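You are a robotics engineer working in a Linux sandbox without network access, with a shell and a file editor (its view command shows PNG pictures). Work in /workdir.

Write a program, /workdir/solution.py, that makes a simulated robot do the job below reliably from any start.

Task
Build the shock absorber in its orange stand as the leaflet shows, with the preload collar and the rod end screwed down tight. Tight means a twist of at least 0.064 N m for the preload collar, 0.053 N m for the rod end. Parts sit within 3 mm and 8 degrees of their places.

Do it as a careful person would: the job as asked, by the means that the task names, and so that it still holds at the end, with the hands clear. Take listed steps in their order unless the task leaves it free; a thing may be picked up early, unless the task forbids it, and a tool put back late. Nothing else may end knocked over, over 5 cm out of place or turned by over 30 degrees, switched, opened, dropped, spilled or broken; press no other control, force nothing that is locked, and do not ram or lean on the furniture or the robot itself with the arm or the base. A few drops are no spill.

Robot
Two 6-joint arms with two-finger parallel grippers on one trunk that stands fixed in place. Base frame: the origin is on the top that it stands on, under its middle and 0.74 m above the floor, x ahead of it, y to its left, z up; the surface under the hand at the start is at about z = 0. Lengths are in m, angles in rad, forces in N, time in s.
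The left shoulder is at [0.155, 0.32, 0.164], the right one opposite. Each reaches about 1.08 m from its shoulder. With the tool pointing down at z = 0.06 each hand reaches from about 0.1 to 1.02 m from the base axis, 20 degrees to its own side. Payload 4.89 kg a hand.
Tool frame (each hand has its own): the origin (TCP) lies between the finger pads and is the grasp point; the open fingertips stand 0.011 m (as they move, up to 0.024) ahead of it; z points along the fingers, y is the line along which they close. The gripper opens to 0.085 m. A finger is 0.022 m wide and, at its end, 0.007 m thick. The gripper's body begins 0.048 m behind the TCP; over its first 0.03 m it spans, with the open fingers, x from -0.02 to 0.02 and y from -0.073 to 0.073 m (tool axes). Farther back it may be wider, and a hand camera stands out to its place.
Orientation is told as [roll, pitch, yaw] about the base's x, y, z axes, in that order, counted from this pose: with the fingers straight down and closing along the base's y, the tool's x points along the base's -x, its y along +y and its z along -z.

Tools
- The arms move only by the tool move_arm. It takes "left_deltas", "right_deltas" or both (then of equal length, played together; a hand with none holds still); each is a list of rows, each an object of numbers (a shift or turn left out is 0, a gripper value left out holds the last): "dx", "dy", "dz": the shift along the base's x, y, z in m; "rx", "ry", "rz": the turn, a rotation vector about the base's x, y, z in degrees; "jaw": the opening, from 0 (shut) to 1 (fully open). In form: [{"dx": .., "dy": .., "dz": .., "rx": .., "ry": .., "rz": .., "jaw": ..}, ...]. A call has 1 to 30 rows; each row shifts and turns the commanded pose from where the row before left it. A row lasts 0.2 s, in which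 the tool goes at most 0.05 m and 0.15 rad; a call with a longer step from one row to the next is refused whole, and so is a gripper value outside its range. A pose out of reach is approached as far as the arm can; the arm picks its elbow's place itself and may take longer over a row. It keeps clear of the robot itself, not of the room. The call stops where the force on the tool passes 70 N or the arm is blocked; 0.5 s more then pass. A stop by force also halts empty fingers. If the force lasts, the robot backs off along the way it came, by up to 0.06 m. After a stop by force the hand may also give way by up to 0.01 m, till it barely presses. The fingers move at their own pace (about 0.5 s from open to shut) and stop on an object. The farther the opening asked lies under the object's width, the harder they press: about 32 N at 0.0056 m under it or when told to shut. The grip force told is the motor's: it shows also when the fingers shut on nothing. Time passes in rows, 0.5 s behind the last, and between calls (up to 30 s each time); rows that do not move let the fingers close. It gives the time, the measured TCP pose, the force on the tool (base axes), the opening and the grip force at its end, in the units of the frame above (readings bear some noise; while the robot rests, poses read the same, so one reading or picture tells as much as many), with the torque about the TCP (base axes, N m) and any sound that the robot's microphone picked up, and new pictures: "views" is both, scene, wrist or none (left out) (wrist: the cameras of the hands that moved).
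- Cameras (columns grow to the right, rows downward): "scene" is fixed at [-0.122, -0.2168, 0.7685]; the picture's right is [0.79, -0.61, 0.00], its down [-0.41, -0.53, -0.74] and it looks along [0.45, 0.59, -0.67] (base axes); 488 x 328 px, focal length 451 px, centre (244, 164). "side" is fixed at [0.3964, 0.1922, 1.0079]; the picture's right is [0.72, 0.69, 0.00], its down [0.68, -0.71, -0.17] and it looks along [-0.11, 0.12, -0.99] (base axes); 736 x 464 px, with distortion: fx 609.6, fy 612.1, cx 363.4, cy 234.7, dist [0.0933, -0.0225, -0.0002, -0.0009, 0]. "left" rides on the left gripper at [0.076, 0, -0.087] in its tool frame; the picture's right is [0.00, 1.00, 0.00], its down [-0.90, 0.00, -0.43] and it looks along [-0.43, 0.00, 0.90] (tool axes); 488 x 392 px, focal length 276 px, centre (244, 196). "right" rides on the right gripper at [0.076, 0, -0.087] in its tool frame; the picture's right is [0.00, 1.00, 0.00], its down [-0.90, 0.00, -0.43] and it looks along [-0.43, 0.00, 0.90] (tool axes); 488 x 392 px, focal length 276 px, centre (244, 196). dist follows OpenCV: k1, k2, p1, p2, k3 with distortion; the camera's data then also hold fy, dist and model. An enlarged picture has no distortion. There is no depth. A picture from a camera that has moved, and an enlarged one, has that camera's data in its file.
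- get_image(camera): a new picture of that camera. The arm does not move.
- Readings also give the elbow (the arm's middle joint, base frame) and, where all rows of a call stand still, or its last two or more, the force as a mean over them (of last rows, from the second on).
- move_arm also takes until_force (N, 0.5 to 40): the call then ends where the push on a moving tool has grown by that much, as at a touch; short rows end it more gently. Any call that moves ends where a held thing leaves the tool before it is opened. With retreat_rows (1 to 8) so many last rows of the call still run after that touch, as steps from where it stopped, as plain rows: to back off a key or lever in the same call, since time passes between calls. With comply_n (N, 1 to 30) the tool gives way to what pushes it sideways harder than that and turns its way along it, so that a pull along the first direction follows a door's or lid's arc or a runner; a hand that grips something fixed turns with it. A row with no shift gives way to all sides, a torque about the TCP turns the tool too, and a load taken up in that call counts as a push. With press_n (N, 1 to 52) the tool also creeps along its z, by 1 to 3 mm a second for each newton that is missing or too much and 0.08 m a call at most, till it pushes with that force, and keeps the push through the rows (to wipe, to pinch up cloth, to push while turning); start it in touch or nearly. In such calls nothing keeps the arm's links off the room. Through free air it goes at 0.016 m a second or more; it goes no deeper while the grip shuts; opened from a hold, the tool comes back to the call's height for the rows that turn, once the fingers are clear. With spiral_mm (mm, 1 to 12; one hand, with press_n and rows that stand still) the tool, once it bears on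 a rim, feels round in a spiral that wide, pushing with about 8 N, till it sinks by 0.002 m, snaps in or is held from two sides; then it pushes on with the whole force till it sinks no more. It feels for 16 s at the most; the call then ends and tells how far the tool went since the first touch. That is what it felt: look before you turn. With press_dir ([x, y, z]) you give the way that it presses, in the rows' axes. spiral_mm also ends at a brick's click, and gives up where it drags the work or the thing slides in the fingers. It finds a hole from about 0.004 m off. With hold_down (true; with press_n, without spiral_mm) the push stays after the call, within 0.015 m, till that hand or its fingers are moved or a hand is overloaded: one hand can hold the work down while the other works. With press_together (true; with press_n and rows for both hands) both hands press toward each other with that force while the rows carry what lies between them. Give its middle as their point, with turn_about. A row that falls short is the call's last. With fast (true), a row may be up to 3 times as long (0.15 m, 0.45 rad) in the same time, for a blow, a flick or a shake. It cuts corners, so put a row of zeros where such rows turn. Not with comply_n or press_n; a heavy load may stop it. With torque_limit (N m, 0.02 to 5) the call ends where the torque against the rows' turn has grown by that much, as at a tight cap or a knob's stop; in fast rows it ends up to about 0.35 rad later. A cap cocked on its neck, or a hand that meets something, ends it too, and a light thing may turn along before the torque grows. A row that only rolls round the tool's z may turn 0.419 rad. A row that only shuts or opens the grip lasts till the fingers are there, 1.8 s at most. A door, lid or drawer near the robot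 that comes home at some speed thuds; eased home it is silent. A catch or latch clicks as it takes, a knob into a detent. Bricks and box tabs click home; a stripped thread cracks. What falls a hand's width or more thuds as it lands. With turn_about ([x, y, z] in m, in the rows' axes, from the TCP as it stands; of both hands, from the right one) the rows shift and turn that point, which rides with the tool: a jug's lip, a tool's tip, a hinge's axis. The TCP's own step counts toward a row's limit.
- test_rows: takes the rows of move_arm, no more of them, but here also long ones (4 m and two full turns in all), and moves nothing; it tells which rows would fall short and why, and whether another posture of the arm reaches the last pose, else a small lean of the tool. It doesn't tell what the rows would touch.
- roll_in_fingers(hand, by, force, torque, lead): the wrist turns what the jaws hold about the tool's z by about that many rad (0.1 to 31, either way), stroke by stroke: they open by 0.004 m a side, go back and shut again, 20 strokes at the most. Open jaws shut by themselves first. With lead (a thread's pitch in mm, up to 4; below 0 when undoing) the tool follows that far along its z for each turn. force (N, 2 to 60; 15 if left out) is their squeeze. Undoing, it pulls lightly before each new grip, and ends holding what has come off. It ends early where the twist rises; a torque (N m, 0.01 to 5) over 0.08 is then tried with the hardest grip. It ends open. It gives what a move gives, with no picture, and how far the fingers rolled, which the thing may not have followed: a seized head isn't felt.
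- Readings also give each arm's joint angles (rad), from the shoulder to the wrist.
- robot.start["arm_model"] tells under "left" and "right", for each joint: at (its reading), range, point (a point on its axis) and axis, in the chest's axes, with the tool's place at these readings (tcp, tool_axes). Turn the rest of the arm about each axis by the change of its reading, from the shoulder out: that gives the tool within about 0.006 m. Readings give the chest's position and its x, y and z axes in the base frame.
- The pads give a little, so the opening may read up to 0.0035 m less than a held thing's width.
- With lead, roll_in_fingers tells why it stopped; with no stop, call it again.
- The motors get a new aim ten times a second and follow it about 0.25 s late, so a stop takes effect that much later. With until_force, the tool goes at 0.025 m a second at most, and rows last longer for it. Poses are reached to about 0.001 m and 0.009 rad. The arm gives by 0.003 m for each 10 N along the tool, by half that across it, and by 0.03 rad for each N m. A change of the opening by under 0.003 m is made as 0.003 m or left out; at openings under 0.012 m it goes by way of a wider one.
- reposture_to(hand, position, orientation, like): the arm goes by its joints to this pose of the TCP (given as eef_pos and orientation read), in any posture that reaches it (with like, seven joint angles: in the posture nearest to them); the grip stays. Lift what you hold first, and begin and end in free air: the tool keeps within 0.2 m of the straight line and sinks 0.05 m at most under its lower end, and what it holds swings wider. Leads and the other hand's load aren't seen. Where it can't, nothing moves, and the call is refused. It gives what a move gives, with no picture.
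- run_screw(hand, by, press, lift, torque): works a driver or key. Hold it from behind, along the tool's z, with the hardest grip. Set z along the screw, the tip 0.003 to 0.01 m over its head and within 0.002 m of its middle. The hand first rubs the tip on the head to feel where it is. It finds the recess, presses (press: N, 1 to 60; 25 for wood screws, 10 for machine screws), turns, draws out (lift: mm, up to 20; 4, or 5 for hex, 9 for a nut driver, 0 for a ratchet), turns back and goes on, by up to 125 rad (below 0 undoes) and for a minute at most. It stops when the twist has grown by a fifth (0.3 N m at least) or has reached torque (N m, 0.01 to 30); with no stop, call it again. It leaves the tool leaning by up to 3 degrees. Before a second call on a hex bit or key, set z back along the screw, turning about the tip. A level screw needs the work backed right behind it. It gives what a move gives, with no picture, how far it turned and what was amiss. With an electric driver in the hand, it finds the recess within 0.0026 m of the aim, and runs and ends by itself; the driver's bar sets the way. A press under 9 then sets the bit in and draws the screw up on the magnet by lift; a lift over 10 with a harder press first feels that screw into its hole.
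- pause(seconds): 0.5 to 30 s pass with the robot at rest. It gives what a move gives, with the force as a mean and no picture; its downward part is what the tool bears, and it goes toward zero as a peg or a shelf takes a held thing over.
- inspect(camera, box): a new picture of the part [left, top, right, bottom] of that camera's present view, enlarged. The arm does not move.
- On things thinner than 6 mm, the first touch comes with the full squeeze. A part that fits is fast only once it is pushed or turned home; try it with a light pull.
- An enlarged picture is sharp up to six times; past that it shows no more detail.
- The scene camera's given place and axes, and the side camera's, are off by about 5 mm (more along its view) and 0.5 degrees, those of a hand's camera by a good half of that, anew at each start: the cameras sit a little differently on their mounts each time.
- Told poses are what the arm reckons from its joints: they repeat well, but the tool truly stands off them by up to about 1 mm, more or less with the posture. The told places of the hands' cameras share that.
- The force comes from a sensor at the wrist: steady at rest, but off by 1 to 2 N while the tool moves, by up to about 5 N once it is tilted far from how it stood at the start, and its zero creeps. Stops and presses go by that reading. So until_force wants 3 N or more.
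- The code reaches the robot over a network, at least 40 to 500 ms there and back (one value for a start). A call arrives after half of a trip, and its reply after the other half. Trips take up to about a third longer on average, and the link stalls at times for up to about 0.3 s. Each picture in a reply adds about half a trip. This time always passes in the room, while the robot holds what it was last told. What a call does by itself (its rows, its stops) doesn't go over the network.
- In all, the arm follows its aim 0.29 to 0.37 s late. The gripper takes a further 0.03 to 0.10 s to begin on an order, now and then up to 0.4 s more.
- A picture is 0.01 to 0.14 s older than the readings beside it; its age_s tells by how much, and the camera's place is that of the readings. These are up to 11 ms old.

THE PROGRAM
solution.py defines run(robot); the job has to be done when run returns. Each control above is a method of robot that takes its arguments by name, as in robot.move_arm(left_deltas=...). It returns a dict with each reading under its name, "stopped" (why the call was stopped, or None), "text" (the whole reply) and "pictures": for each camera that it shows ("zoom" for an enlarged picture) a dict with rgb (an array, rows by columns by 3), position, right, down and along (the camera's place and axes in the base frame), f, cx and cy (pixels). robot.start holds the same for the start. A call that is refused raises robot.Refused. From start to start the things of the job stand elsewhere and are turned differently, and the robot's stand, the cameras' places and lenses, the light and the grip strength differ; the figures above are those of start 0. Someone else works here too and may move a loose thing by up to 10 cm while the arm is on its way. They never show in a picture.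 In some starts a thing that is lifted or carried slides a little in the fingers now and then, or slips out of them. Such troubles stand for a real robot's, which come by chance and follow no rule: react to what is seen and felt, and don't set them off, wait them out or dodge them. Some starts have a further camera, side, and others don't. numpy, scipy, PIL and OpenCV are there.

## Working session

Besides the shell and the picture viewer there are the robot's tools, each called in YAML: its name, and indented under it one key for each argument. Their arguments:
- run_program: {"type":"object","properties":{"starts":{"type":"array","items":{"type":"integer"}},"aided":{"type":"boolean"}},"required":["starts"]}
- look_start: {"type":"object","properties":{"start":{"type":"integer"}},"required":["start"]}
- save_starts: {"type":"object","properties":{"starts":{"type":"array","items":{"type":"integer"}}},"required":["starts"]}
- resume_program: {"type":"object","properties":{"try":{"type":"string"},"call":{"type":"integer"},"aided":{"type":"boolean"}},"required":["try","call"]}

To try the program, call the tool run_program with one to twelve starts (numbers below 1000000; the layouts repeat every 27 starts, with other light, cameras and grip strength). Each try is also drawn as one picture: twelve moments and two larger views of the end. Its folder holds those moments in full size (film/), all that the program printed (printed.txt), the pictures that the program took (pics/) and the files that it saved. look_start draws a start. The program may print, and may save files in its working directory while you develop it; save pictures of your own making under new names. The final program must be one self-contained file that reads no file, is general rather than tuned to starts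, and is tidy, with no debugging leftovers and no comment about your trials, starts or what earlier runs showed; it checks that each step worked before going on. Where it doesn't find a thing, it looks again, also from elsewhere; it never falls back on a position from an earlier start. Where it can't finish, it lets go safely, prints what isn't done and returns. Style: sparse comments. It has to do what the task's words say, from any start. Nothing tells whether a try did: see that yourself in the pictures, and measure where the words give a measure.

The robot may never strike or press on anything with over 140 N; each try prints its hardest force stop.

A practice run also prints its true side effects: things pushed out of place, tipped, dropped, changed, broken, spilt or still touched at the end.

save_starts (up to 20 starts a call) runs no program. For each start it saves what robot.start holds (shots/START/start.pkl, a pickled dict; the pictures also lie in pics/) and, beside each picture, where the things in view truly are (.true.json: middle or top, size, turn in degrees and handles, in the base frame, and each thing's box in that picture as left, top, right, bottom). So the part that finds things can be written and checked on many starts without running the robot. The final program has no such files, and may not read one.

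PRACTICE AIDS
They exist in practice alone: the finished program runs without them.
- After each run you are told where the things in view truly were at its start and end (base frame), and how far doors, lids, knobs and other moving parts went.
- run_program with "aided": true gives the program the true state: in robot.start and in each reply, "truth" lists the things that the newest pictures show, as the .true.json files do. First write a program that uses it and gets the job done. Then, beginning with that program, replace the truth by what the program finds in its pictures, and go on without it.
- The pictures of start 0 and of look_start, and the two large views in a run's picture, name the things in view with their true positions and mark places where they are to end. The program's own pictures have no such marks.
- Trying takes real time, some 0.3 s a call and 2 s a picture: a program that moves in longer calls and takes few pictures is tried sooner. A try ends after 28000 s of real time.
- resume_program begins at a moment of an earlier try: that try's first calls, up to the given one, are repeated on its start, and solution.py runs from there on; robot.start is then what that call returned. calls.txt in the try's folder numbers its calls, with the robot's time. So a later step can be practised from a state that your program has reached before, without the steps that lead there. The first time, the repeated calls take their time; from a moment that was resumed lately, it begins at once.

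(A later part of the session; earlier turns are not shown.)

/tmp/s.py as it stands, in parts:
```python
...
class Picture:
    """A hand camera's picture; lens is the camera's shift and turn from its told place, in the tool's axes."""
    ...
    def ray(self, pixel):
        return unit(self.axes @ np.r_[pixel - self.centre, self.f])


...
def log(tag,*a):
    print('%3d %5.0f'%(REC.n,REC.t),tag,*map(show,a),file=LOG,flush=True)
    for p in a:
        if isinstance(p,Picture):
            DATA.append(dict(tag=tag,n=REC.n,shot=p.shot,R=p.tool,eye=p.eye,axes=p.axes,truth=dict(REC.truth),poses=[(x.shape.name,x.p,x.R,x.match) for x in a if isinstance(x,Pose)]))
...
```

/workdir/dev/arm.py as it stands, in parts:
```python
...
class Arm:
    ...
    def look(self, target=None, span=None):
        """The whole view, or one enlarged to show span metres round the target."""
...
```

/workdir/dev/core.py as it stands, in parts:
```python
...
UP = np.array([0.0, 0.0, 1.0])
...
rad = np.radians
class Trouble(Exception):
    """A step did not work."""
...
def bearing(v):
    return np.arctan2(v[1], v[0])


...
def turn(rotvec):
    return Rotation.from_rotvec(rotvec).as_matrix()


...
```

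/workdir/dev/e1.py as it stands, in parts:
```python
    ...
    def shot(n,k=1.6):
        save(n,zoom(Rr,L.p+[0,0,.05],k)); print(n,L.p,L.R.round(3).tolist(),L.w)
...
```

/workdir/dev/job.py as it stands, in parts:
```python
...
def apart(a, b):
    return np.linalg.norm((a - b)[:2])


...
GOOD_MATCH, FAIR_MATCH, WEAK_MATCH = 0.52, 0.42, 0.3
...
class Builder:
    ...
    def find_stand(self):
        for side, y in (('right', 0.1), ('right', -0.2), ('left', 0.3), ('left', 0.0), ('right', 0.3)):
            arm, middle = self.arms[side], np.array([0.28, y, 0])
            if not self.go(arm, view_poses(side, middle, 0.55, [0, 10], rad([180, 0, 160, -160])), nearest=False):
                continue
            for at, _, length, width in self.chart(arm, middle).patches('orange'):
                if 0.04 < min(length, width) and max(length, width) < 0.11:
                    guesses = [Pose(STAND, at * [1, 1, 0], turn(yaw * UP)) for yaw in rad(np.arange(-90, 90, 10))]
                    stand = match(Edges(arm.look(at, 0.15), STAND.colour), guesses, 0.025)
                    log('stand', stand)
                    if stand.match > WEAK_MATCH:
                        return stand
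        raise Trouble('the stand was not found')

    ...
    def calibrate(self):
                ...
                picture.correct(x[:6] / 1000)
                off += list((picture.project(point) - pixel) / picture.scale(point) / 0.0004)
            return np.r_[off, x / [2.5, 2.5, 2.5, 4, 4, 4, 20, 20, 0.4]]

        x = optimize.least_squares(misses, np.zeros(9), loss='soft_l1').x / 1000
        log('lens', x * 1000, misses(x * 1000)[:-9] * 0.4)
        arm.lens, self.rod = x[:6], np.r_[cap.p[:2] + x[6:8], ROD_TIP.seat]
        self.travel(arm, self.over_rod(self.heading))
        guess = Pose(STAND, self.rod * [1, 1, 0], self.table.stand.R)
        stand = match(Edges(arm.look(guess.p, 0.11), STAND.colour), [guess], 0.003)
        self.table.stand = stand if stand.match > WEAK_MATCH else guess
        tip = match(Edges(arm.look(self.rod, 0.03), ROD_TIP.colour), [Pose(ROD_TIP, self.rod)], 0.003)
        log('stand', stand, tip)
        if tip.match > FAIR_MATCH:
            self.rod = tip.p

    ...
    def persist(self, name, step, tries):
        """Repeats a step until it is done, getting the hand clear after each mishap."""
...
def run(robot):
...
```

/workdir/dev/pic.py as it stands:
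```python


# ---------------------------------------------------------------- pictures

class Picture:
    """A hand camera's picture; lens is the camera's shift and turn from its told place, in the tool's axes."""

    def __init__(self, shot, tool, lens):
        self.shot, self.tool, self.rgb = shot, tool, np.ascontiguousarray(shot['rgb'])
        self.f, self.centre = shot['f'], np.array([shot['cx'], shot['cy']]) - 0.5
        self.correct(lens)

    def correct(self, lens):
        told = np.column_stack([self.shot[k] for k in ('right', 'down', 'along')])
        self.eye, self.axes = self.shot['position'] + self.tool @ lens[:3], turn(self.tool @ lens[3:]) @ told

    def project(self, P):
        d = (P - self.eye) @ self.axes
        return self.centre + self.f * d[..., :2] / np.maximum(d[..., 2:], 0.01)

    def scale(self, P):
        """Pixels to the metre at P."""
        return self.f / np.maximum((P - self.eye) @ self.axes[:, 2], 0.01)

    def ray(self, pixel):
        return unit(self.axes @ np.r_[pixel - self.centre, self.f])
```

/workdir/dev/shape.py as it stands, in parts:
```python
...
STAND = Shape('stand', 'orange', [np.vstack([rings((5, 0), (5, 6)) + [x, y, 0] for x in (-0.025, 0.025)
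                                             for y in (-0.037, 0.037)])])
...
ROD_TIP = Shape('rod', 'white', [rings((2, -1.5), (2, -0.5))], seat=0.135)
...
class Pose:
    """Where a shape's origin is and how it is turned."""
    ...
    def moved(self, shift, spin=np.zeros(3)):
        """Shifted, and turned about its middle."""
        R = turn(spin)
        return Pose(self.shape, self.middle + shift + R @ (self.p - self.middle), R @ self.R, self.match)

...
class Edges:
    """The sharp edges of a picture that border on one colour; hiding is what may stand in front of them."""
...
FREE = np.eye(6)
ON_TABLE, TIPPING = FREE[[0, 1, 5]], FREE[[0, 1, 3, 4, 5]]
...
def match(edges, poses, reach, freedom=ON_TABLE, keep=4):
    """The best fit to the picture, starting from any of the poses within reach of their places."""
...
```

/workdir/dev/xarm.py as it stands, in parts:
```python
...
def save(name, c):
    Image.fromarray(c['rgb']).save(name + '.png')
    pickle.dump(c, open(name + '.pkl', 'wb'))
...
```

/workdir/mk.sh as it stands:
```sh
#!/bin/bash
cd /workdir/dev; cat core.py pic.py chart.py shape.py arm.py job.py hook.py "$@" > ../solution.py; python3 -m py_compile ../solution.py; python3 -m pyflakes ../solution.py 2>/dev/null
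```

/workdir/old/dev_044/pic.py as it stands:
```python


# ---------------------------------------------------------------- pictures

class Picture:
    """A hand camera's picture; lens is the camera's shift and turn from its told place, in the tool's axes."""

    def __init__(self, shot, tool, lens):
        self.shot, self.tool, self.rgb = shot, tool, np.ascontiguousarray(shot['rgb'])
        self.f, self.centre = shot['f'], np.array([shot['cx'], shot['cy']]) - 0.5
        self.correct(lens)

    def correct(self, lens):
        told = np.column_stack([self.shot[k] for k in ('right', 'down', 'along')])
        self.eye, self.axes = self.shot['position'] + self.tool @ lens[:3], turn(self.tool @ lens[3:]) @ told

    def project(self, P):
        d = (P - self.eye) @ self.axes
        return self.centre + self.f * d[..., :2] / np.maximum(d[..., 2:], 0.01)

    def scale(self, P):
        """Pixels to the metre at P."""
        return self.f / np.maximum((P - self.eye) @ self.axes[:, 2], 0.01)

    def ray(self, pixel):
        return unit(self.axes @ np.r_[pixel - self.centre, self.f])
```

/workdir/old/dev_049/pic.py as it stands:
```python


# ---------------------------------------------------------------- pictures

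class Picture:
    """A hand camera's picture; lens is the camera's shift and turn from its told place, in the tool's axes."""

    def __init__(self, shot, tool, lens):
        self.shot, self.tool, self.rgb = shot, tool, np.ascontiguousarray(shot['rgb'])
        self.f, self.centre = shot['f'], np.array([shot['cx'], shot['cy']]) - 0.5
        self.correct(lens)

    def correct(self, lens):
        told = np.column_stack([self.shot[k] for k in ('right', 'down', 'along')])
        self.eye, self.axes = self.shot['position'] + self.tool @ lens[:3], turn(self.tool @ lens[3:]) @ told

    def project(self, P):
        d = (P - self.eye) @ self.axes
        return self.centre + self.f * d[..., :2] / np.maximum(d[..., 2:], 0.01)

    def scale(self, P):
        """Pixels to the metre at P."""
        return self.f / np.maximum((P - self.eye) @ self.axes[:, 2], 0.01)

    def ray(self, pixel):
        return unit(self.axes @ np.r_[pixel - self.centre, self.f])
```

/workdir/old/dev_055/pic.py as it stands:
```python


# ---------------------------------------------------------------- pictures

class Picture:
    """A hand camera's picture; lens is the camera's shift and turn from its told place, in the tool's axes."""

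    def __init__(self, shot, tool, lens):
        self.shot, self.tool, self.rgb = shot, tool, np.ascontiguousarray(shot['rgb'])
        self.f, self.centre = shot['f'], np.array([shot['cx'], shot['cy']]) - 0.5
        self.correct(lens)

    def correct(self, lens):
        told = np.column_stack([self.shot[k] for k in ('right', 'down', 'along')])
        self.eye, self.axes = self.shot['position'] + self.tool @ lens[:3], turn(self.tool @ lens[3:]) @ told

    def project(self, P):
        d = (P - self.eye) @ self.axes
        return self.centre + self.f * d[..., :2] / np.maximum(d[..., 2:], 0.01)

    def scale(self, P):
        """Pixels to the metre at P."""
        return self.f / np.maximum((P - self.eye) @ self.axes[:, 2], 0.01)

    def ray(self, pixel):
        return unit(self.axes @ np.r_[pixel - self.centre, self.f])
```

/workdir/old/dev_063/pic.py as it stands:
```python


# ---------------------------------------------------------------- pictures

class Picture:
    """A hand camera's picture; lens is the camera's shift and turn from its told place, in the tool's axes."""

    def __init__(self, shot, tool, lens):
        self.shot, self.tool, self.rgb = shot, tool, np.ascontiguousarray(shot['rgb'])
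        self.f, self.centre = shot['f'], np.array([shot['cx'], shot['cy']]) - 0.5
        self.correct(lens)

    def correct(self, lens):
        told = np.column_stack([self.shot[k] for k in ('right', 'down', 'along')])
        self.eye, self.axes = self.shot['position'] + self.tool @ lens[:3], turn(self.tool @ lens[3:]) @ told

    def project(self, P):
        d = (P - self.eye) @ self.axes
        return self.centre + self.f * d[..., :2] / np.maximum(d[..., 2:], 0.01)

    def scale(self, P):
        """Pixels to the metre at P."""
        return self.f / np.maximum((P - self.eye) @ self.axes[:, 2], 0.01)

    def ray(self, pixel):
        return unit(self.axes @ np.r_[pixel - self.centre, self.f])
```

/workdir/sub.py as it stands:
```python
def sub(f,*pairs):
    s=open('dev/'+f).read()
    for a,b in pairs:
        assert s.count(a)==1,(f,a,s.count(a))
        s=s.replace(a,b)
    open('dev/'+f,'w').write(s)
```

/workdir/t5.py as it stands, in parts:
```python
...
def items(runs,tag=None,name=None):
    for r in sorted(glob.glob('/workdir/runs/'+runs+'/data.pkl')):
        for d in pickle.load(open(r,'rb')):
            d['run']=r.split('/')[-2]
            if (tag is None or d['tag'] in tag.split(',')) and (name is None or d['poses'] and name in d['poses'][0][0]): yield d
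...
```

View /workdir/m.png

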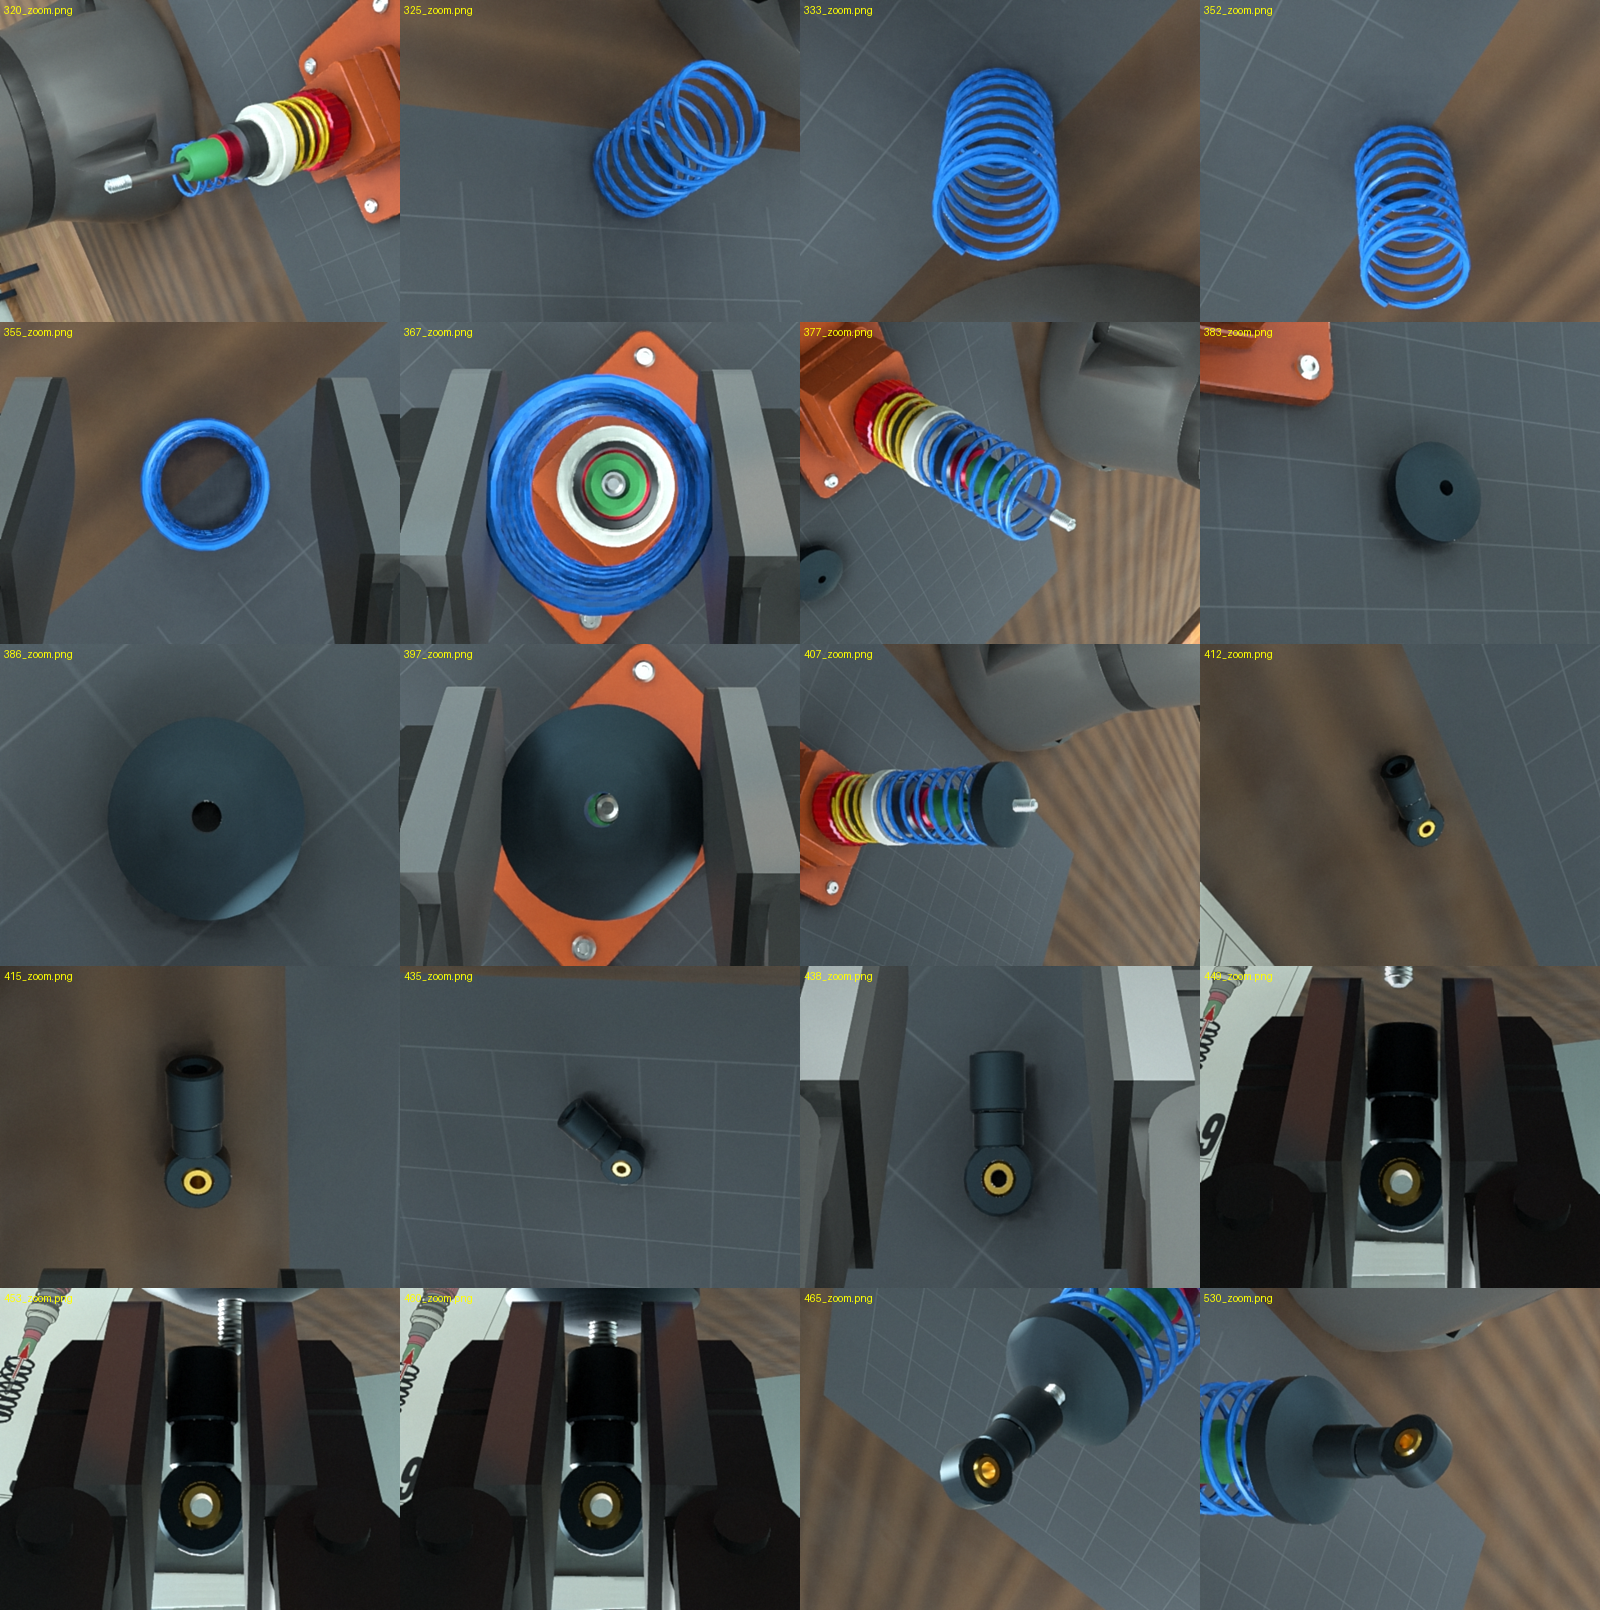

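```bash
cd /workdir && cat > dev/e28.py <<'E'
def experiment(robot):
    b=Builder(robot); b.persist('stand', b.prepare, 3); print(np.degrees(b.eye_heading))
E
./mk.sh e28.py; python3 - <<'E'
import glob
from PIL import Image, ImageDraw
W,H=488,392
fs=sorted(glob.glob('runs/063_start143/pics/*.png'))
fs=[f for f in fs if int(f.split('/')[-1][:3])<50 and int(f.split('/')[-1][:3])>0]
print([f.split('/')[-1][:-4] for f in fs])
fs=fs[:2]+fs[-3:-1]
M=Image.new('RGB',(W*2,H*2))
for i,f in enumerate(fs):
    im=Image.open(f).convert('RGB').resize((W,H)); ImageDraw.Draw(im).text((4,4),f.split('/')[-1],fill=(255,255,0))
    M.paste(im,(i%2*W,i//2*H))
M.save('m.png')
E
```

```text
['006_right', '007_zoom', '011_right', '014_right', '018_right', '021_right', '026_zoom', '030_zoom', '033_zoom', '037_zoom', '040_zoom', '044_zoom', '045_zoom']
```

run_program:
  starts: [143]
  aided: true

```text
start 143: the program ran to its end; ended at 51 s after 38 calls; force stops 0; side effects: none; picture: runs/064_start143/film.png
truly, at the start (base frame, m): short spring middle [0.348, 0.215, 0.009], turned -26.0 degrees; spring coupler middle [0.234, 0.498, 0.007], turned 132.0 degrees; bump stop middle [0.347, 0.435, 0.007], turned 113.0 degrees; long spring middle [0.158, 0.342, 0.023], turned 94.0 degrees; spring seat middle [0.303, 0.392, 0.006], turned -163.0 degrees; preload collar middle [0.129, 0.177, 0.006], turned 64.0 degrees; rod end middle [0.411, 0.236, 0.005], turned 179.0 degrees; peg stand middle [0.31, 0.13, 0.009], turned -90.0 degrees; gearbox cover middle [0.325, -0.128, 0.016], turned -87.0 degrees; leaflet middle [0.56, 0.359, 0.133], turned -86.0 degrees; skate bearing middle [0.226, -0.088, 0.017], turned -90.0 degrees; shock body middle [0.25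, 0.32, 0.075], turned -90.0 degrees; skate bearing middle [0.226, -0.13, 0.017], turned -90.0 degrees; skate bearing middle [0.184, -0.088, 0.017], turned -90.0 degrees; skate bearing middle [0.226, -0.172, 0.017], turned -90.0 degrees; bearing rack middle [0.205, -0.13, 0.009], turned -90.0 degrees
truly, at the end (base frame, m): short spring middle [0.348, 0.215, 0.009], turned -26.0 degrees; spring coupler middle [0.234, 0.498, 0.007], turned 132.0 degrees; bump stop middle [0.347, 0.435, 0.007], turned 113.0 degrees; long spring middle [0.158, 0.342, 0.023], turned 94.0 degrees; spring seat middle [0.303, 0.392, 0.006], turned -163.0 degrees; preload collar middle [0.129, 0.177, 0.006], turned 64.0 degrees; rod end middle [0.411, 0.236, 0.005], turned 179.0 degrees; shock body middle [0.25, 0.32, 0.075], turned -90.0 degrees; peg stand middle [0.31, 0.13, 0.009], turned -90.0 degrees; leaflet middle [0.56, 0.359, 0.133], turned -86.0 degrees; skate bearing middle [0.226, -0.088, 0.017], turned -90.0 degrees; skate bearing middle [0.184, -0.088, 0.017], turned -90.0 degrees
-90.02449438874285
calls 38 t 49.8 cpu 4
```

```bash
cd /workdir && cat runs/064_start143/log.txt | cut -c1-200; grep -h " stand <" runs/0[4-6]*/log.txt | sed -E 's/.* m ([0-9.]+) yaw ([-0-9.]+).*/\1 \2/' | sort -n | awk '{printf "%s/%s ", $1,$2}' | cut -c1-2500
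```

```text
  6     8 stand <stand [237.9 330.7   3. ] ax [0. 0. 1.] m 0.36 yaw -90.0 err [-12.1  10.7] tilt 0 OLD>
 18    21 leaflet (array([0.4763, 0.141 , 0.    ]), array([0.4502, 0.568 , 0.    ]))
 18    21 swing right -225.0 90.0 10
 22    27 cap <cap [252.3 316.4  88.4] ax [0. 0. 1.] m 0.73 err [ 2.3 -3.6] tilt 0> 
 25    32 cap <cap [247.2 317.6  88.4] ax [0. 0. 1.] m 0.68 err [-2.8 -2.4] tilt 0> 
 28    36 cap <cap [249.4 315.8  88.4] ax [0. 0. 1.] m 0.69 err [-0.6 -4.2] tilt 0> 
 31    41 cap <cap [251.3 316.5  88.4] ax [0. 0. 1.] m 0.66 err [ 1.3 -3.5] tilt 0> 
 34    44 cap <cap [252.9 317.5  88.4] ax [0. 0. 1.] m 0.69 err [ 2.9 -2.5] tilt 0> 
 34    44 lens [-1.9479  2.696   5.4791 -0.2436 -0.734  -1.4192 -2.248   3.1853 -0.0967] [-0.0982 -0.2046  0.1171  0.0852  0.1071 -0.0442 -0.0903 -0.0431  0.0144  0.2248]
 38    50 stand <stand [252.5 319.8   3. ] ax [0. 0. 1.] m 0.05 yaw -90.3 err [ 2.5 -0.2] tilt 0> <rod [249.9 320.  134.8] ax [0. 0. 1.] m 0.80 err [-0.1 -0. ] tilt 0>
0.05/-90.3 0.36/-90.0 0.37/0.0 0.37/0.0 0.42/-0.0 0.43/0.2 0.48/-0.3 0.49/-0.1 0.49/0.5 0.50/-0.2 0.51/-0.2 0.54/-0.2 0.54/0.0 0.54/0.1 0.55/-0.2 0.55/0.0 0.57/-0.4 0.57/0.3 0.58/0.1 0.58/0.2 0.58/0.2 0.59/0.1 0.59/0.2 0.59/0.3 0.60/-0.2 0.60/0.1 0.60/0.2 0.61/0.0 0.61/0.2 0.62/-0.0 0.62/-0.1 0.62/-0.2 0.62/-0.4 0.62/0.0 0.63/-0.1 0.63/-0.2 0.63/-0.2 0.63/-0.3 0.63/0.1 0.63/0.1 0.64/-0.2 0.64/0.0 0.65/-0.2 0.65/-0.3 0.65/0.0 0.65/0.0 0.66/-0.1 0.66/-0.1 0.66/-0.2 0.66/0.0 0.66/0.1 0.66/0.3 0.67/0.1 0.68/-0.0 0.68/0.2 0.69/0.0 0.69/0.1 0.69/0.2 0.69/0.2 0.70/-0.1 0.70/-0.2 0.70/0.2 0.71/0.1 0.73/-0.2 0.75/-0.1 0.75/0.2 0.76/-0.6 0.76/0.1 0.77/-0.0 0.77/-0.2 0.78/0.0 0.78/0.1 0.78/0.1 0.78/0.3 0.79/0.0 0.79/0.1 0.79/0.3 0.80/-0.0 0.80/-0.1 0.80/-0.1 0.80/-0.1 0.80/-0.1 0.80/0.0 0.80/0.1 0.81/-0.1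 0.81/-0.2 0.81/0.1 0.81/0.1 0.81/0.2 0.81/0.2 0.82/-0.0 0.82/-0.0 0.82/-0.0 0.82/0.1 0.83/-0.2 0.83/-0.2 0.83/0.1 0.83/0.2 0.84/-0.0 0.84/-0.0 0.84/-0.1 0.84/-0.1 0.84/-0.1 0.84/-0.2 0.84/0.0 0.84/0.1 0.85/0.0 0.85/0.0 
```

View /workdir/m.png

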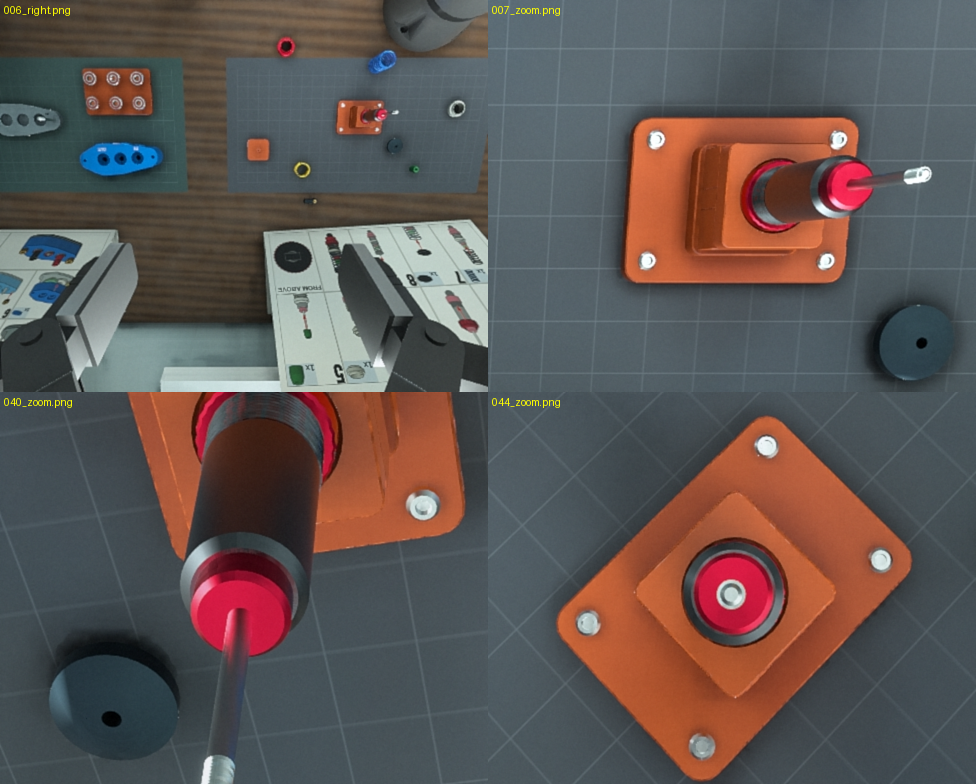

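```bash
cd /workdir && cat dev/pic.py; sed -n '/def patches/,/return/p' dev/chart.py; cat runs/063_start143/pics/007_zoom.json; cat t13.py | head -20; grep -h " stand <" runs/0[4-6]*/log.txt | grep "<rod" | sed -E 's/^[^m]* m ([0-9.]+) yaw.*<rod.* m ([0-9.]+) .*/\1/' | sort -n | head -30 | tr '\n' ' '; echo; grep -h " stand <" runs/0[4-6]*/log.txt | grep -v "<rod" | sed -E 's/.* m ([0-9.]+) yaw.*/\1/' | sort -n | head -30 | tr '\n' ' '
```

```text
# ---------------------------------------------------------------- pictures

class Picture:
    """A hand camera's picture; lens is the camera's shift and turn from its told place, in the tool's axes."""

    def __init__(self, shot, tool, lens):
        self.shot, self.tool, self.rgb = shot, tool, np.ascontiguousarray(shot['rgb'])
        self.f, self.centre = shot['f'], np.array([shot['cx'], shot['cy']]) - 0.5
        self.correct(lens)

    def correct(self, lens):
        told = np.column_stack([self.shot[k] for k in ('right', 'down', 'along')])
        self.eye, self.axes = self.shot['position'] + self.tool @ lens[:3], turn(self.tool @ lens[3:]) @ told

    def project(self, P):
        d = (P - self.eye) @ self.axes
        return self.centre + self.f * d[..., :2] / np.maximum(d[..., 2:], 0.01)

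    def scale(self, P):
        """Pixels to the metre at P."""
        return self.f / np.maximum((P - self.eye) @ self.axes[:, 2], 0.01)

    def ray(self, pixel):
        return unit(self.axes @ np.r_[pixel - self.centre, self.f])
    def patches(self, colour):
        """The outlines of all that has a strong colour, as (middle, yaw, length, width)."""
        mask = ((likeness(self.rgb, colour) > 0.25) & self.seen).astype(np.uint8)
        mask = cv2.morphologyEx(mask, cv2.MORPH_CLOSE, np.ones((5, 5)))
        found = []
        for contour in cv2.findContours(mask.T.copy(), cv2.RETR_EXTERNAL, cv2.CHAIN_APPROX_SIMPLE)[0]:
            middle, size, yaw = cv2.minAreaRect(contour)
            if min(size) > 4:
                found.append((self.place(np.array(middle)), rad(yaw), *(self.CELL * np.array(size))))
        return found
{"position": [0.2796, 0.1, 0.5504], "right": [0.0022, 1.0, -0.0031], "down": [0.9758, -0.0014, 0.2186], "along": [0.2185, -0.0035, -0.9758], "f": 1369.0, "cx": -322.4, "cy": 590.3, "age_s": 0.128}from t5 import *
import collections
out=collections.defaultdict(list)
from multiprocessing import Pool
def f(d):
    q=pose(d); t=d['truth'].get(q.shape.name); P=pic(d); e=Edges(P,q.shape.colour)
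    sb=d['truth']['shock body']['centre']; plate=block(np.array(sb),0,.03,.042,.006)
    import t5
    got=[]
    t5.log=lambda tag,n,a,b: got.append(a)
    part,flat=identify(e,q.shape,q.middle*[1,1,0],plate)
    ok=t is not None and np.linalg.norm((part.middle-t['centre'])[:2])<.012
    return q.shape.name,ok,t and t['tilt'],part.match,got[0],d['run'],d['n'],flat
if __name__=='__main__':
  D=list(items(sys.argv[1],'peer',sys.argv[2] or None))
  R=Pool(8).map(f,D)
  for n,ok,tilt,m,a,run,k,flat in R:
    out[n,ok,(tilt if n=='rod end' else 'lying' if 45<tilt<135 else 'up') if ok else 0].append('%.2f'%m+('(%.2f)'%(a[0]-a[1]) if n=='rod end' and ok else '')+('' if flat else '*'))
  for k,v in sorted(out.items(),key=str): print(k,' '.join(sorted(v)))
0.05 0.43 0.54 0.59 0.62 0.63 0.64 0.65 0.66 0.66 0.67 0.71 0.75 0.75 0.76 0.77 0.77 0.78 0.78 0.78 0.78 0.79 0.79 0.79 0.80 0.80 0.80 0.80 0.80 0.80 
0.36 0.37 0.37 0.42 0.48 0.49 0.49 0.50 0.51 0.54 0.54 0.55 0.55 0.57 0.57 0.58 0.58 0.58 0.59 0.59 0.60 0.60 0.60 0.61 0.61 0.62 0.62 0.62 0.62 0.63 
```

```bash
cd /workdir && cat t5.py; cat > t16.py <<'E'
from t5 import *
import glob, json, re
from PIL import Image
from multiprocessing import Pool
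def load(f):
    j=json.load(open(f[:-4]+'.json')); shot={k:np.array(v) if isinstance(v,list) else v for k,v in j.items()}
    shot['rgb']=np.array(Image.open(f).convert('RGB')); return Picture(shot,np.eye(3),np.zeros(6))
def g(run):
    fs=sorted(glob.glob(run+'/pics/*.png')); fs=[f for f in fs if not f.split('/')[-1].startswith('000')]
    z=[i for i,f in enumerate(fs) if 'zoom' in f]
    nxt=[i for i in z if i+1<len(fs) and 'zoom' not in fs[i+1]]
    f=fs[nxt[0]]; P=load(f)
    r=P.ray(np.array(P.rgb.shape[1::-1])/2); at=P.eye+r*(0.006-P.eye[2])/r[2]
    E=Edges(P,STAND.colour); out=[]
    G=[Pose(STAND, at*[1,1,0], turn(y*UP)) for y in rad(np.arange(-90,90,10))]
    for reach,keep,fr in ((0.025,4,ON_TABLE),(0.035,4,ON_TABLE),(0.025,8,ON_TABLE),(0.025,4,FREE[[0,1,2,5]])):
        s=match(E,G,reach,fr,keep); out.append('%.2f/%3.0f/%4.1f'%(s.match,np.degrees(bearing(s.R[:,0])),1000*apart(s.p,at)))
    w=match(E,G[:1],0.025); 
    return run.split('/')[-1],f.split('/')[-1],' '.join(out),'wrong %.2f'%w.match
if __name__=='__main__':
    runs=sorted(sum((glob.glob('runs/%s_*'%n) for n in ('049','055','056','063')),[]))
    for r in Pool(8).map(g,runs): print(*r)
E
./mk.sh; python3 t16.py
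```

```text
from dv import *
import glob
def log(*a): pass
exec(''.join(open('dev/'+f).read() for f in('core.py','pic.py','chart.py','shape.py','arm.py','job.py')))
BY={s.name:s for s in PARTS+[STAND,CAP,ROD_TIP]}
np.set_printoptions(precision=4, suppress=True, linewidth=200)
def pic(d):
    p=Picture(d['shot'],d['R'],np.zeros(6)); p.eye,p.axes=d['eye'],d['axes']; return p
def pose(d,i=0): n,p,R,m=d['poses'][i]; return Pose(BY[n],p,R,m)
def draw(pic,pose,col=(255,0,255),im=None):
    im=pic.rgb.copy() if im is None else im
    for u in pic.project(pose.outline(pic)[0]): cv2.circle(im,(int(round(u[0]*8)),int(round(u[1]*8))),10,col,-1,cv2.LINE_AA,3)
    return im
def items(runs,tag=None,name=None):
    for r in sorted(glob.glob('/workdir/runs/'+runs+'/data.pkl')):
        for d in pickle.load(open(r,'rb')):
            d['run']=r.split('/')[-2]
            if (tag is None or d['tag'] in tag.split(',')) and (name is None or d['poses'] and name in d['poses'][0][0]): yield d
if __name__=='__main__':
    a=sys.argv; D=list(items(a[1],a[2],a[3] if len(a)>3 and a[3] else None))
    if len(a)>4: D=eval('D['+a[4]+']')
    cols=4 if len(D)<=12 else 6
    sheet([draw(pic(d),pose(d)) if d['poses'] else d['shot']['rgb'].copy() for d in D],cols,3.2/cols,labels=['%s %d %s %.2f'%(d['run'][9:],d['n'],d['tag'],d['poses'][0][3] if d['poses'] else 0) for d in D])
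049_start100 008_zoom.png 0.75/ -0/ 3.1 0.75/ -0/ 3.1 0.75/ -0/ 3.1 0.75/ -0/ 3.4 wrong 0.39
049_start101 007_zoom.png 0.60/  0/ 2.3 0.60/  0/ 2.3 0.60/  0/ 2.3 0.62/  0/ 2.2 wrong 0.34
049_start102 007_zoom.png 0.65/ -0/ 0.8 0.65/ -0/ 0.8 0.65/ -0/ 0.8 0.64/ -0/ 0.8 wrong 0.29
049_start103 007_zoom.png 0.61/  0/ 6.5 0.61/  0/ 6.5 0.61/  0/ 6.5 0.75/  0/ 7.2 wrong 0.41
049_start104 008_zoom.png 0.76/ -0/ 2.3 0.76/ -0/ 2.3 0.76/ -0/ 2.3 0.84/ -0/ 2.9 wrong 0.46
049_start105 007_zoom.png 0.61/  0/ 3.1 0.61/  0/ 3.1 0.61/  0/ 3.1 0.61/  1/ 3.2 wrong 0.29
049_start106 007_zoom.png 0.50/  0/ 3.0 0.50/  0/ 3.0 0.50/  0/ 3.0 0.58/  0/ 2.6 wrong 0.26
049_start107 008_zoom.png 0.50/  1/ 5.5 0.50/  1/ 5.5 0.50/  1/ 5.5 0.66/  0/ 2.2 wrong 0.33
049_start108 007_zoom.png 0.69/  0/ 4.3 0.69/  0/ 4.3 0.69/  0/ 4.3 0.71/  0/ 4.7 wrong 0.33
049_start109 008_zoom.png 0.62/  0/ 1.7 0.62/  0/ 1.7 0.62/  0/ 1.7 0.65/  0/ 1.4 wrong 0.39
049_start110 008_zoom.png 0.41/  0/ 2.6 0.41/  0/ 2.6 0.41/  0/ 2.6 0.71/ -0/ 5.2 wrong 0.24
049_start111 008_zoom.png 0.45/ -0/ 1.9 0.45/ -0/ 1.9 0.45/ -0/ 1.9 0.71/  0/ 3.1 wrong 0.33
055_start112 007_zoom.png 0.58/ -0/ 1.9 0.58/ -0/ 1.9 0.58/ -0/ 1.9 0.59/ -0/ 2.2 wrong 0.35
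055_start113 007_zoom.png 0.53/  0/ 3.5 0.53/  0/ 3.5 0.53/  0/ 3.5 0.69/  0/ 2.4 wrong 0.31
055_start114 007_zoom.png 0.57/ -0/ 2.1 0.57/ -0/ 2.1 0.57/ -0/ 2.1 0.73/  0/ 3.4 wrong 0.27
055_start115 007_zoom.png 0.66/  0/ 2.9 0.66/  0/ 2.9 0.66/  0/ 2.9 0.67/  0/ 2.6 wrong 0.46
055_start116 007_zoom.png 0.58/ -0/ 2.8 0.58/ -0/ 2.8 0.58/ -0/ 2.8 0.72/ -0/ 2.0 wrong 0.39
055_start117 008_zoom.png 0.34/  0/ 2.2 0.34/  0/ 2.2 0.34/  0/ 2.2 0.38/  0/ 2.6 wrong 0.26
055_start118 007_zoom.png 0.49/ -0/ 2.2 0.49/ -0/ 2.2 0.49/ -0/ 2.2 0.76/  0/ 3.0 wrong 0.40
055_start119 008_zoom.png 0.36/  0/ 7.8 0.36/  0/ 7.8 0.36/  0/ 7.8 0.60/  0/ 5.9 wrong 0.35
055_start120 009_zoom.png 0.72/  0/ 2.5 0.72/  0/ 2.5 0.72/  0/ 2.5 0.80/ -0/ 3.2 wrong 0.43
055_start121 007_zoom.png 0.47/  0/ 1.8 0.47/  0/ 1.8 0.47/  0/ 1.8 0.48/  0/ 1.9 wrong 0.41
055_start122 008_zoom.png 0.55/ -0/ 0.8 0.55/ -0/ 0.8 0.55/ -0/ 0.8 0.67/ -0/ 2.0 wrong 0.23
055_start123 007_zoom.png 0.67/  0/ 3.0 0.67/  0/ 3.0 0.67/  0/ 3.0 0.70/  0/ 2.3 wrong 0.36
056_start124 008_zoom.png 0.57/ -0/ 3.5 0.57/ -0/ 3.5 0.57/ -0/ 3.5 0.57/  0/ 4.7 wrong 0.23
056_start125 007_zoom.png 0.60/  0/ 4.5 0.60/  0/ 4.5 0.60/  0/ 4.5 0.66/ -0/ 5.7 wrong 0.30
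056_start126 008_zoom.png 0.63/ -0/ 1.4 0.63/ -0/ 1.4 0.63/ -0/ 1.4 0.65/ -0/ 1.3 wrong 0.27
056_start127 007_zoom.png 0.69/ -0/ 4.3 0.69/ -0/ 4.3 0.69/ -0/ 4.3 0.66/ -0/ 4.4 wrong 0.38
056_start128 007_zoom.png 0.65/ -0/ 2.9 0.65/ -0/ 2.9 0.65/ -0/ 2.9 0.65/ -0/ 3.3 wrong 0.30
056_start129 008_zoom.png 0.64/  0/ 2.6 0.64/  0/ 2.6 0.64/  0/ 2.6 0.64/  0/ 2.6 wrong 0.25
056_start130 007_zoom.png 0.60/  0/ 3.1 0.60/  0/ 3.1 0.60/  0/ 3.1 0.77/  0/ 3.5 wrong 0.41
056_start131 009_zoom.png 0.74/ -0/ 2.1 0.74/ -0/ 2.1 0.74/ -0/ 2.1 0.74/  0/ 1.9 wrong 0.42
056_start132 007_zoom.png 0.62/  0/ 2.2 0.62/  0/ 2.2 0.62/  0/ 2.2 0.62/  0/ 2.3 wrong 0.32
056_start133 008_zoom.png 0.64/  0/ 6.4 0.64/  0/ 6.4 0.64/  0/ 6.4 0.67/  0/ 7.3 wrong 0.27
056_start134 007_zoom.png 0.63/ -0/ 2.5 0.63/ -0/ 2.5 0.63/ -0/ 2.5 0.61/ -0/ 3.2 wrong 0.27
056_start135 007_zoom.png 0.69/  0/ 2.7 0.69/  0/ 2.7 0.69/  0/ 2.7 0.70/  0/ 2.7 wrong 0.35
063_start136 008_zoom.png 0.67/ -0/ 3.2 0.67/ -0/ 3.2 0.67/ -0/ 3.2 0.74/ -0/ 2.6 wrong 0.42
063_start137 007_zoom.png 0.61/ -0/ 1.6 0.61/ -0/ 1.6 0.61/ -0/ 1.6 0.62/ -0/ 1.5 wrong 0.31
063_start138 008_zoom.png 0.73/ -0/ 2.3 0.73/ -0/ 2.3 0.73/ -0/ 2.3 0.49/  0/ 4.3 wrong 0.40
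063_start139 008_zoom.png 0.58/ -0/ 2.5 0.58/ -0/ 2.5 0.58/ -0/ 2.5 0.58/ -0/ 2.4 wrong 0.36
063_start140 008_zoom.png 0.41/  1/ 7.0 0.41/  1/ 7.0 0.41/  1/ 7.0 0.73/  0/ 3.9 wrong 0.37
063_start141 008_zoom.png 0.58/ -0/ 2.2 0.58/ -0/ 2.2 0.58/ -0/ 2.2 0.71/ -0/ 3.5 wrong 0.25
063_start142 007_zoom.png 0.73/  0/ 1.5 0.73/  0/ 1.5 0.73/  0/ 1.5 0.66/  0/ 2.2 wrong 0.38
063_start143 007_zoom.png 0.37/-90/18.3 0.37/-90/18.3 0.37/-90/18.3 0.58/  0/ 3.4 wrong 0.37
063_start144 008_zoom.png 0.71/ -0/ 2.5 0.71/ -0/ 2.5 0.71/ -0/ 2.5 0.58/  0/ 3.8 wrong 0.39
063_start145 007_zoom.png 0.68/ -0/ 5.5 0.68/ -0/ 5.5 0.68/ -0/ 5.5 0.68/ -0/ 5.7 wrong 0.42
063_start146 008_zoom.png 0.40/  1/ 3.2 0.40/  1/ 3.2 0.40/  1/ 3.2 0.66/  0/ 2.4 wrong 0.36
063_start162 007_zoom.png 0.63/ -0/ 2.8 0.63/ -0/ 2.8 0.63/ -0/ 2.8 0.72/  0/ 3.6 wrong 0.29
```

```bash
cd /workdir && python3 - <<'E'
from sub import sub
sub('job.py',("""                    stand = match(Edges(arm.look(at, 0.15), STAND.colour), guesses, 0.025)
                    log('stand', stand)
                    if stand.match > WEAK_MATCH:
                        return stand
""","""                    stand = match(Edges(arm.look(at, 0.15), STAND.colour), guesses, 0.025, FREE[[0, 1, 2, 5]])
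                    log('stand', stand)
                    if stand.match > WEAK_MATCH:
                        return stand.moved(-stand.p[2] * UP)
"""),
("""        guess = Pose(STAND, self.rod * [1, 1, 0], self.table.stand.R)
        stand = match(Edges(arm.look(guess.p, 0.11), STAND.colour), [guess], 0.003)
        self.table.stand = stand if stand.match > WEAK_MATCH else guess
        tip = match(Edges(arm.look(self.rod, 0.03), ROD_TIP.colour), [Pose(ROD_TIP, self.rod)], 0.003)
        log('stand', stand, tip)
""","""        guesses = [Pose(STAND, self.rod * [1, 1, 0], turn(yaw * UP) @ self.table.stand.R) for yaw in rad([0, 90])]
        self.table.stand = match(Edges(arm.look(guesses[0].p, 0.11), STAND.colour), guesses, 0.003)
        if self.table.stand.match < 0.2:
            raise Trouble('it was not seen well from above')
        tip = match(Edges(arm.look(self.rod, 0.03), ROD_TIP.colour), [Pose(ROD_TIP, self.rod)], 0.003)
        log('stand', self.table.stand, tip)
"""))
E
cat > dev/e28.py <<'E'
def experiment(robot):
    real=Builder.find_stand
    def fooled(self):
        s=real(self)
        return s.moved(np.array([-0.012,0.012,0]),np.pi/2*UP)
    Builder.find_stand=fooled
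    b=Builder(robot); b.persist('stand', b.prepare, 3); print(np.degrees(b.eye_heading))
    print(''.join(l for l in open('log.txt') if ' stand ' in l))
E
./mk.sh e28.py
```

```text
(no output)
```

run_program:
  starts: [143,117,119]
  aided: true

```text
start 143: the program ran to its end; ended at 51 s after 38 calls; force stops 0; side effects: none; picture: runs/065_start143/film.png
truly, at the start (base frame, m): short spring middle [0.348, 0.215, 0.009], turned -26.0 degrees; spring coupler middle [0.234, 0.498, 0.007], turned 132.0 degrees; bump stop middle [0.347, 0.435, 0.007], turned 113.0 degrees; long spring middle [0.158, 0.342, 0.023], turned 94.0 degrees; spring seat middle [0.303, 0.392, 0.006], turned -163.0 degrees; preload collar middle [0.129, 0.177, 0.006], turned 64.0 degrees; rod end middle [0.411, 0.236, 0.005], turned 179.0 degrees; peg stand middle [0.31, 0.13, 0.009], turned -90.0 degrees; gearbox cover middle [0.325, -0.128, 0.016], turned -87.0 degrees; leaflet middle [0.56, 0.359, 0.133], turned -86.0 degrees; skate bearing middle [0.226, -0.088, 0.017], turned -90.0 degrees; shock body middle [0.25, 0.32, 0.075], turned -90.0 degrees; skate bearing middle [0.226, -0.13, 0.017], turned -90.0 degrees; skate bearing middle [0.184, -0.088, 0.017], turned -90.0 degrees; skate bearing middle [0.226, -0.172, 0.017], turned -90.0 degrees; bearing rack middle [0.205, -0.13, 0.009], turned -90.0 degrees
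truly, at the end (base frame, m): short spring middle [0.348, 0.215, 0.009], turned -26.0 degrees; spring coupler middle [0.234, 0.498, 0.007], turned 132.0 degrees; bump stop middle [0.347, 0.435, 0.007], turned 113.0 degrees; long spring middle [0.158, 0.342, 0.023], turned 94.0 degrees; spring seat middle [0.303, 0.392, 0.006], turned -163.0 degrees; preload collar middle [0.129, 0.177, 0.006], turned 64.0 degrees; rod end middle [0.411, 0.236, 0.005], turned 179.0 degrees; shock body middle [0.25, 0.32, 0.075], turned -90.0 degrees; peg stand middle [0.31, 0.13, 0.009], turned -90.0 degrees; leaflet middle [0.56, 0.359, 0.133], turned -86.0 degrees; skate bearing middle [0.226, -0.088, 0.017], turned -90.0 degrees; skate bearing middle [0.184, -0.088, 0.017], turned -90.0 degrees
179.95260672311295
  6     8 stand <stand [249.6 317.9   8.8] ax [0. 0. 1.] m 0.57 yaw -0.0 err [-0.4 -2.1] tilt 0 OLD>
 38    50 stand <stand [250.1 319.6   3. ] ax [0. 0. 1.] m 0.68 yaw 180.0 err [ 0.1 -0.4] tilt 0> <rod [250.  320.  134.8] ax [0. 0. 1.] m 0.80 err [ 0. -0.] tilt 0>

calls 38 t 50.0 cpu 5

start 117: the program ran to its end; ended at 59 s after 43 calls; force stops 0; side effects: none; picture: runs/065_start117/film.png
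truly, at the start (base frame, m): short spring middle [0.279, -0.045, 0.009], turned 43.0 degrees; spring coupler middle [0.241, 0.072, 0.007], turned 107.0 degrees; bump stop middle [0.27, 0.409, 0.007], turned 66.0 degrees; long spring middle [0.24, 0.327, 0.023], turned -89.0 degrees; spring seat middle [0.419, -0.001, 0.006], turned -136.0 degrees; preload collar middle [0.245, 0.142, 0.006], turned 125.0 degrees; rod end middle [0.146, 0.211, 0.005], turned -39.0 degrees; peg stand middle [0.31, 0.03, 0.009], turned -90.0 degrees; shock body middle [0.25, 0.22, 0.075], turned -90.0 degrees; leaflet middle [0.459, 0.379, 0.133], turned -97.0 degrees
truly, at the end (base frame, m): short spring middle [0.279, -0.045, 0.009], turned 43.0 degrees; spring coupler middle [0.241, 0.072, 0.007], turned 107.0 degrees; bump stop middle [0.27, 0.409, 0.007], turned 66.0 degrees; long spring middle [0.24, 0.327, 0.023], turned -89.0 degrees; spring seat middle [0.419, -0.001, 0.006], turned -136.0 degrees; preload collar middle [0.245, 0.142, 0.006], turned 125.0 degrees; rod end middle [0.146, 0.211, 0.005], turned -39.0 degrees; shock body middle [0.25, 0.22, 0.075], turned -90.0 degrees; peg stand middle [0.31, 0.03, 0.009], turned -90.0 degrees; leaflet middle [0.459, 0.379, 0.133], turned -97.0 degrees; skate bearing middle [0.226, -0.188, 0.017], turned -90.0 degrees; skate bearing middle [0.184, -0.188, 0.017], turned -90.0 degrees
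-179.77118201511612
  7    10 stand <stand [252.3 222.1   6.4] ax [0. 0. 1.] m 0.37 yaw 0.3 err [2.3 2.1] tilt 0>
 43    59 stand <stand [249.9 220.3   3. ] ax [0. 0. 1.] m 0.59 yaw -179.8 err [-0.1  0.3] tilt 0> <rod [249.9 219.9 134.8] ax [0. 0. 1.] m 0.81 err [-0.1 -0.1] tilt 0>

calls 43 t 58.6 cpu 4

start 119: the program ran to its end; ended at 71 s after 42 calls; force stops 0; side effects: none; picture: runs/065_start119/film.png
truly, at the start (base frame, m): short spring middle [0.227, 0.273, 0.009], turned -97.0 degrees; spring coupler middle [0.26, 0.135, 0.007], turned -51.0 degrees; bump stop middle [0.174, 0.345, 0.007], turned -81.0 degrees; long spring middle [0.415, 0.341, 0.023], turned 126.0 degrees; spring seat middle [0.262, 0.35, 0.006], turned -73.0 degrees; preload collar middle [0.441, 0.239, 0.006], turned -164.0 degrees; rod end middle [0.151, 0.196, 0.005], turned 10.0 degrees; peg stand middle [0.36, 0.08, 0.009], turned -90.0 degrees; shock body middle [0.3, 0.27, 0.075], turned -90.0 degrees; leaflet middle [0.615, 0.379, 0.133], turned -93.0 degrees; gearbox cover middle [0.375, -0.178, 0.016], turned -87.0 degrees; skate bearing middle [0.276, -0.138, 0.017], turned -90.0 degrees; skate bearing middle [0.234, -0.138, 0.017], turned -90.0 degrees; skate bearing middle [0.276, -0.18, 0.017], turned -90.0 degrees
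truly, at the end (base frame, m): short spring middle [0.227, 0.273, 0.009], turned -97.0 degrees; spring coupler middle [0.26, 0.135, 0.007], turned -51.0 degrees; bump stop middle [0.174, 0.345, 0.007], turned -81.0 degrees; long spring middle [0.415, 0.341, 0.023], turned 126.0 degrees; spring seat middle [0.262, 0.35, 0.006], turned -73.0 degrees; preload collar middle [0.441, 0.239, 0.006], turned -164.0 degrees; rod end middle [0.151, 0.196, 0.005], turned 10.0 degrees; shock body middle [0.3, 0.27, 0.075], turned -90.0 degrees; peg stand middle [0.36, 0.08, 0.009], turned -90.0 degrees; leaflet middle [0.615, 0.379, 0.133], turned -93.0 degrees; skate bearing middle [0.276, -0.138, 0.017], turned -90.0 degrees; skate bearing middle [0.234, -0.138, 0.017], turned -90.0 degrees
179.89639389662634
  7    11 stand <stand [300.  275.2  12.5] ax [0. 0. 1.] m 0.62 yaw -0.1 err [-0.   5.2] tilt 0>
 42    70 stand <stand [299.8 270.9   3. ] ax [0. 0. 1.] m 0.63 yaw 179.9 err [-0.2  0.9] tilt 0> <rod [299.5 270.9 134.8] ax [0. 0. 1.] m 0.76 err [-0.5  0.9] tilt 0>

calls 42 t 70.0 cpu 4
```

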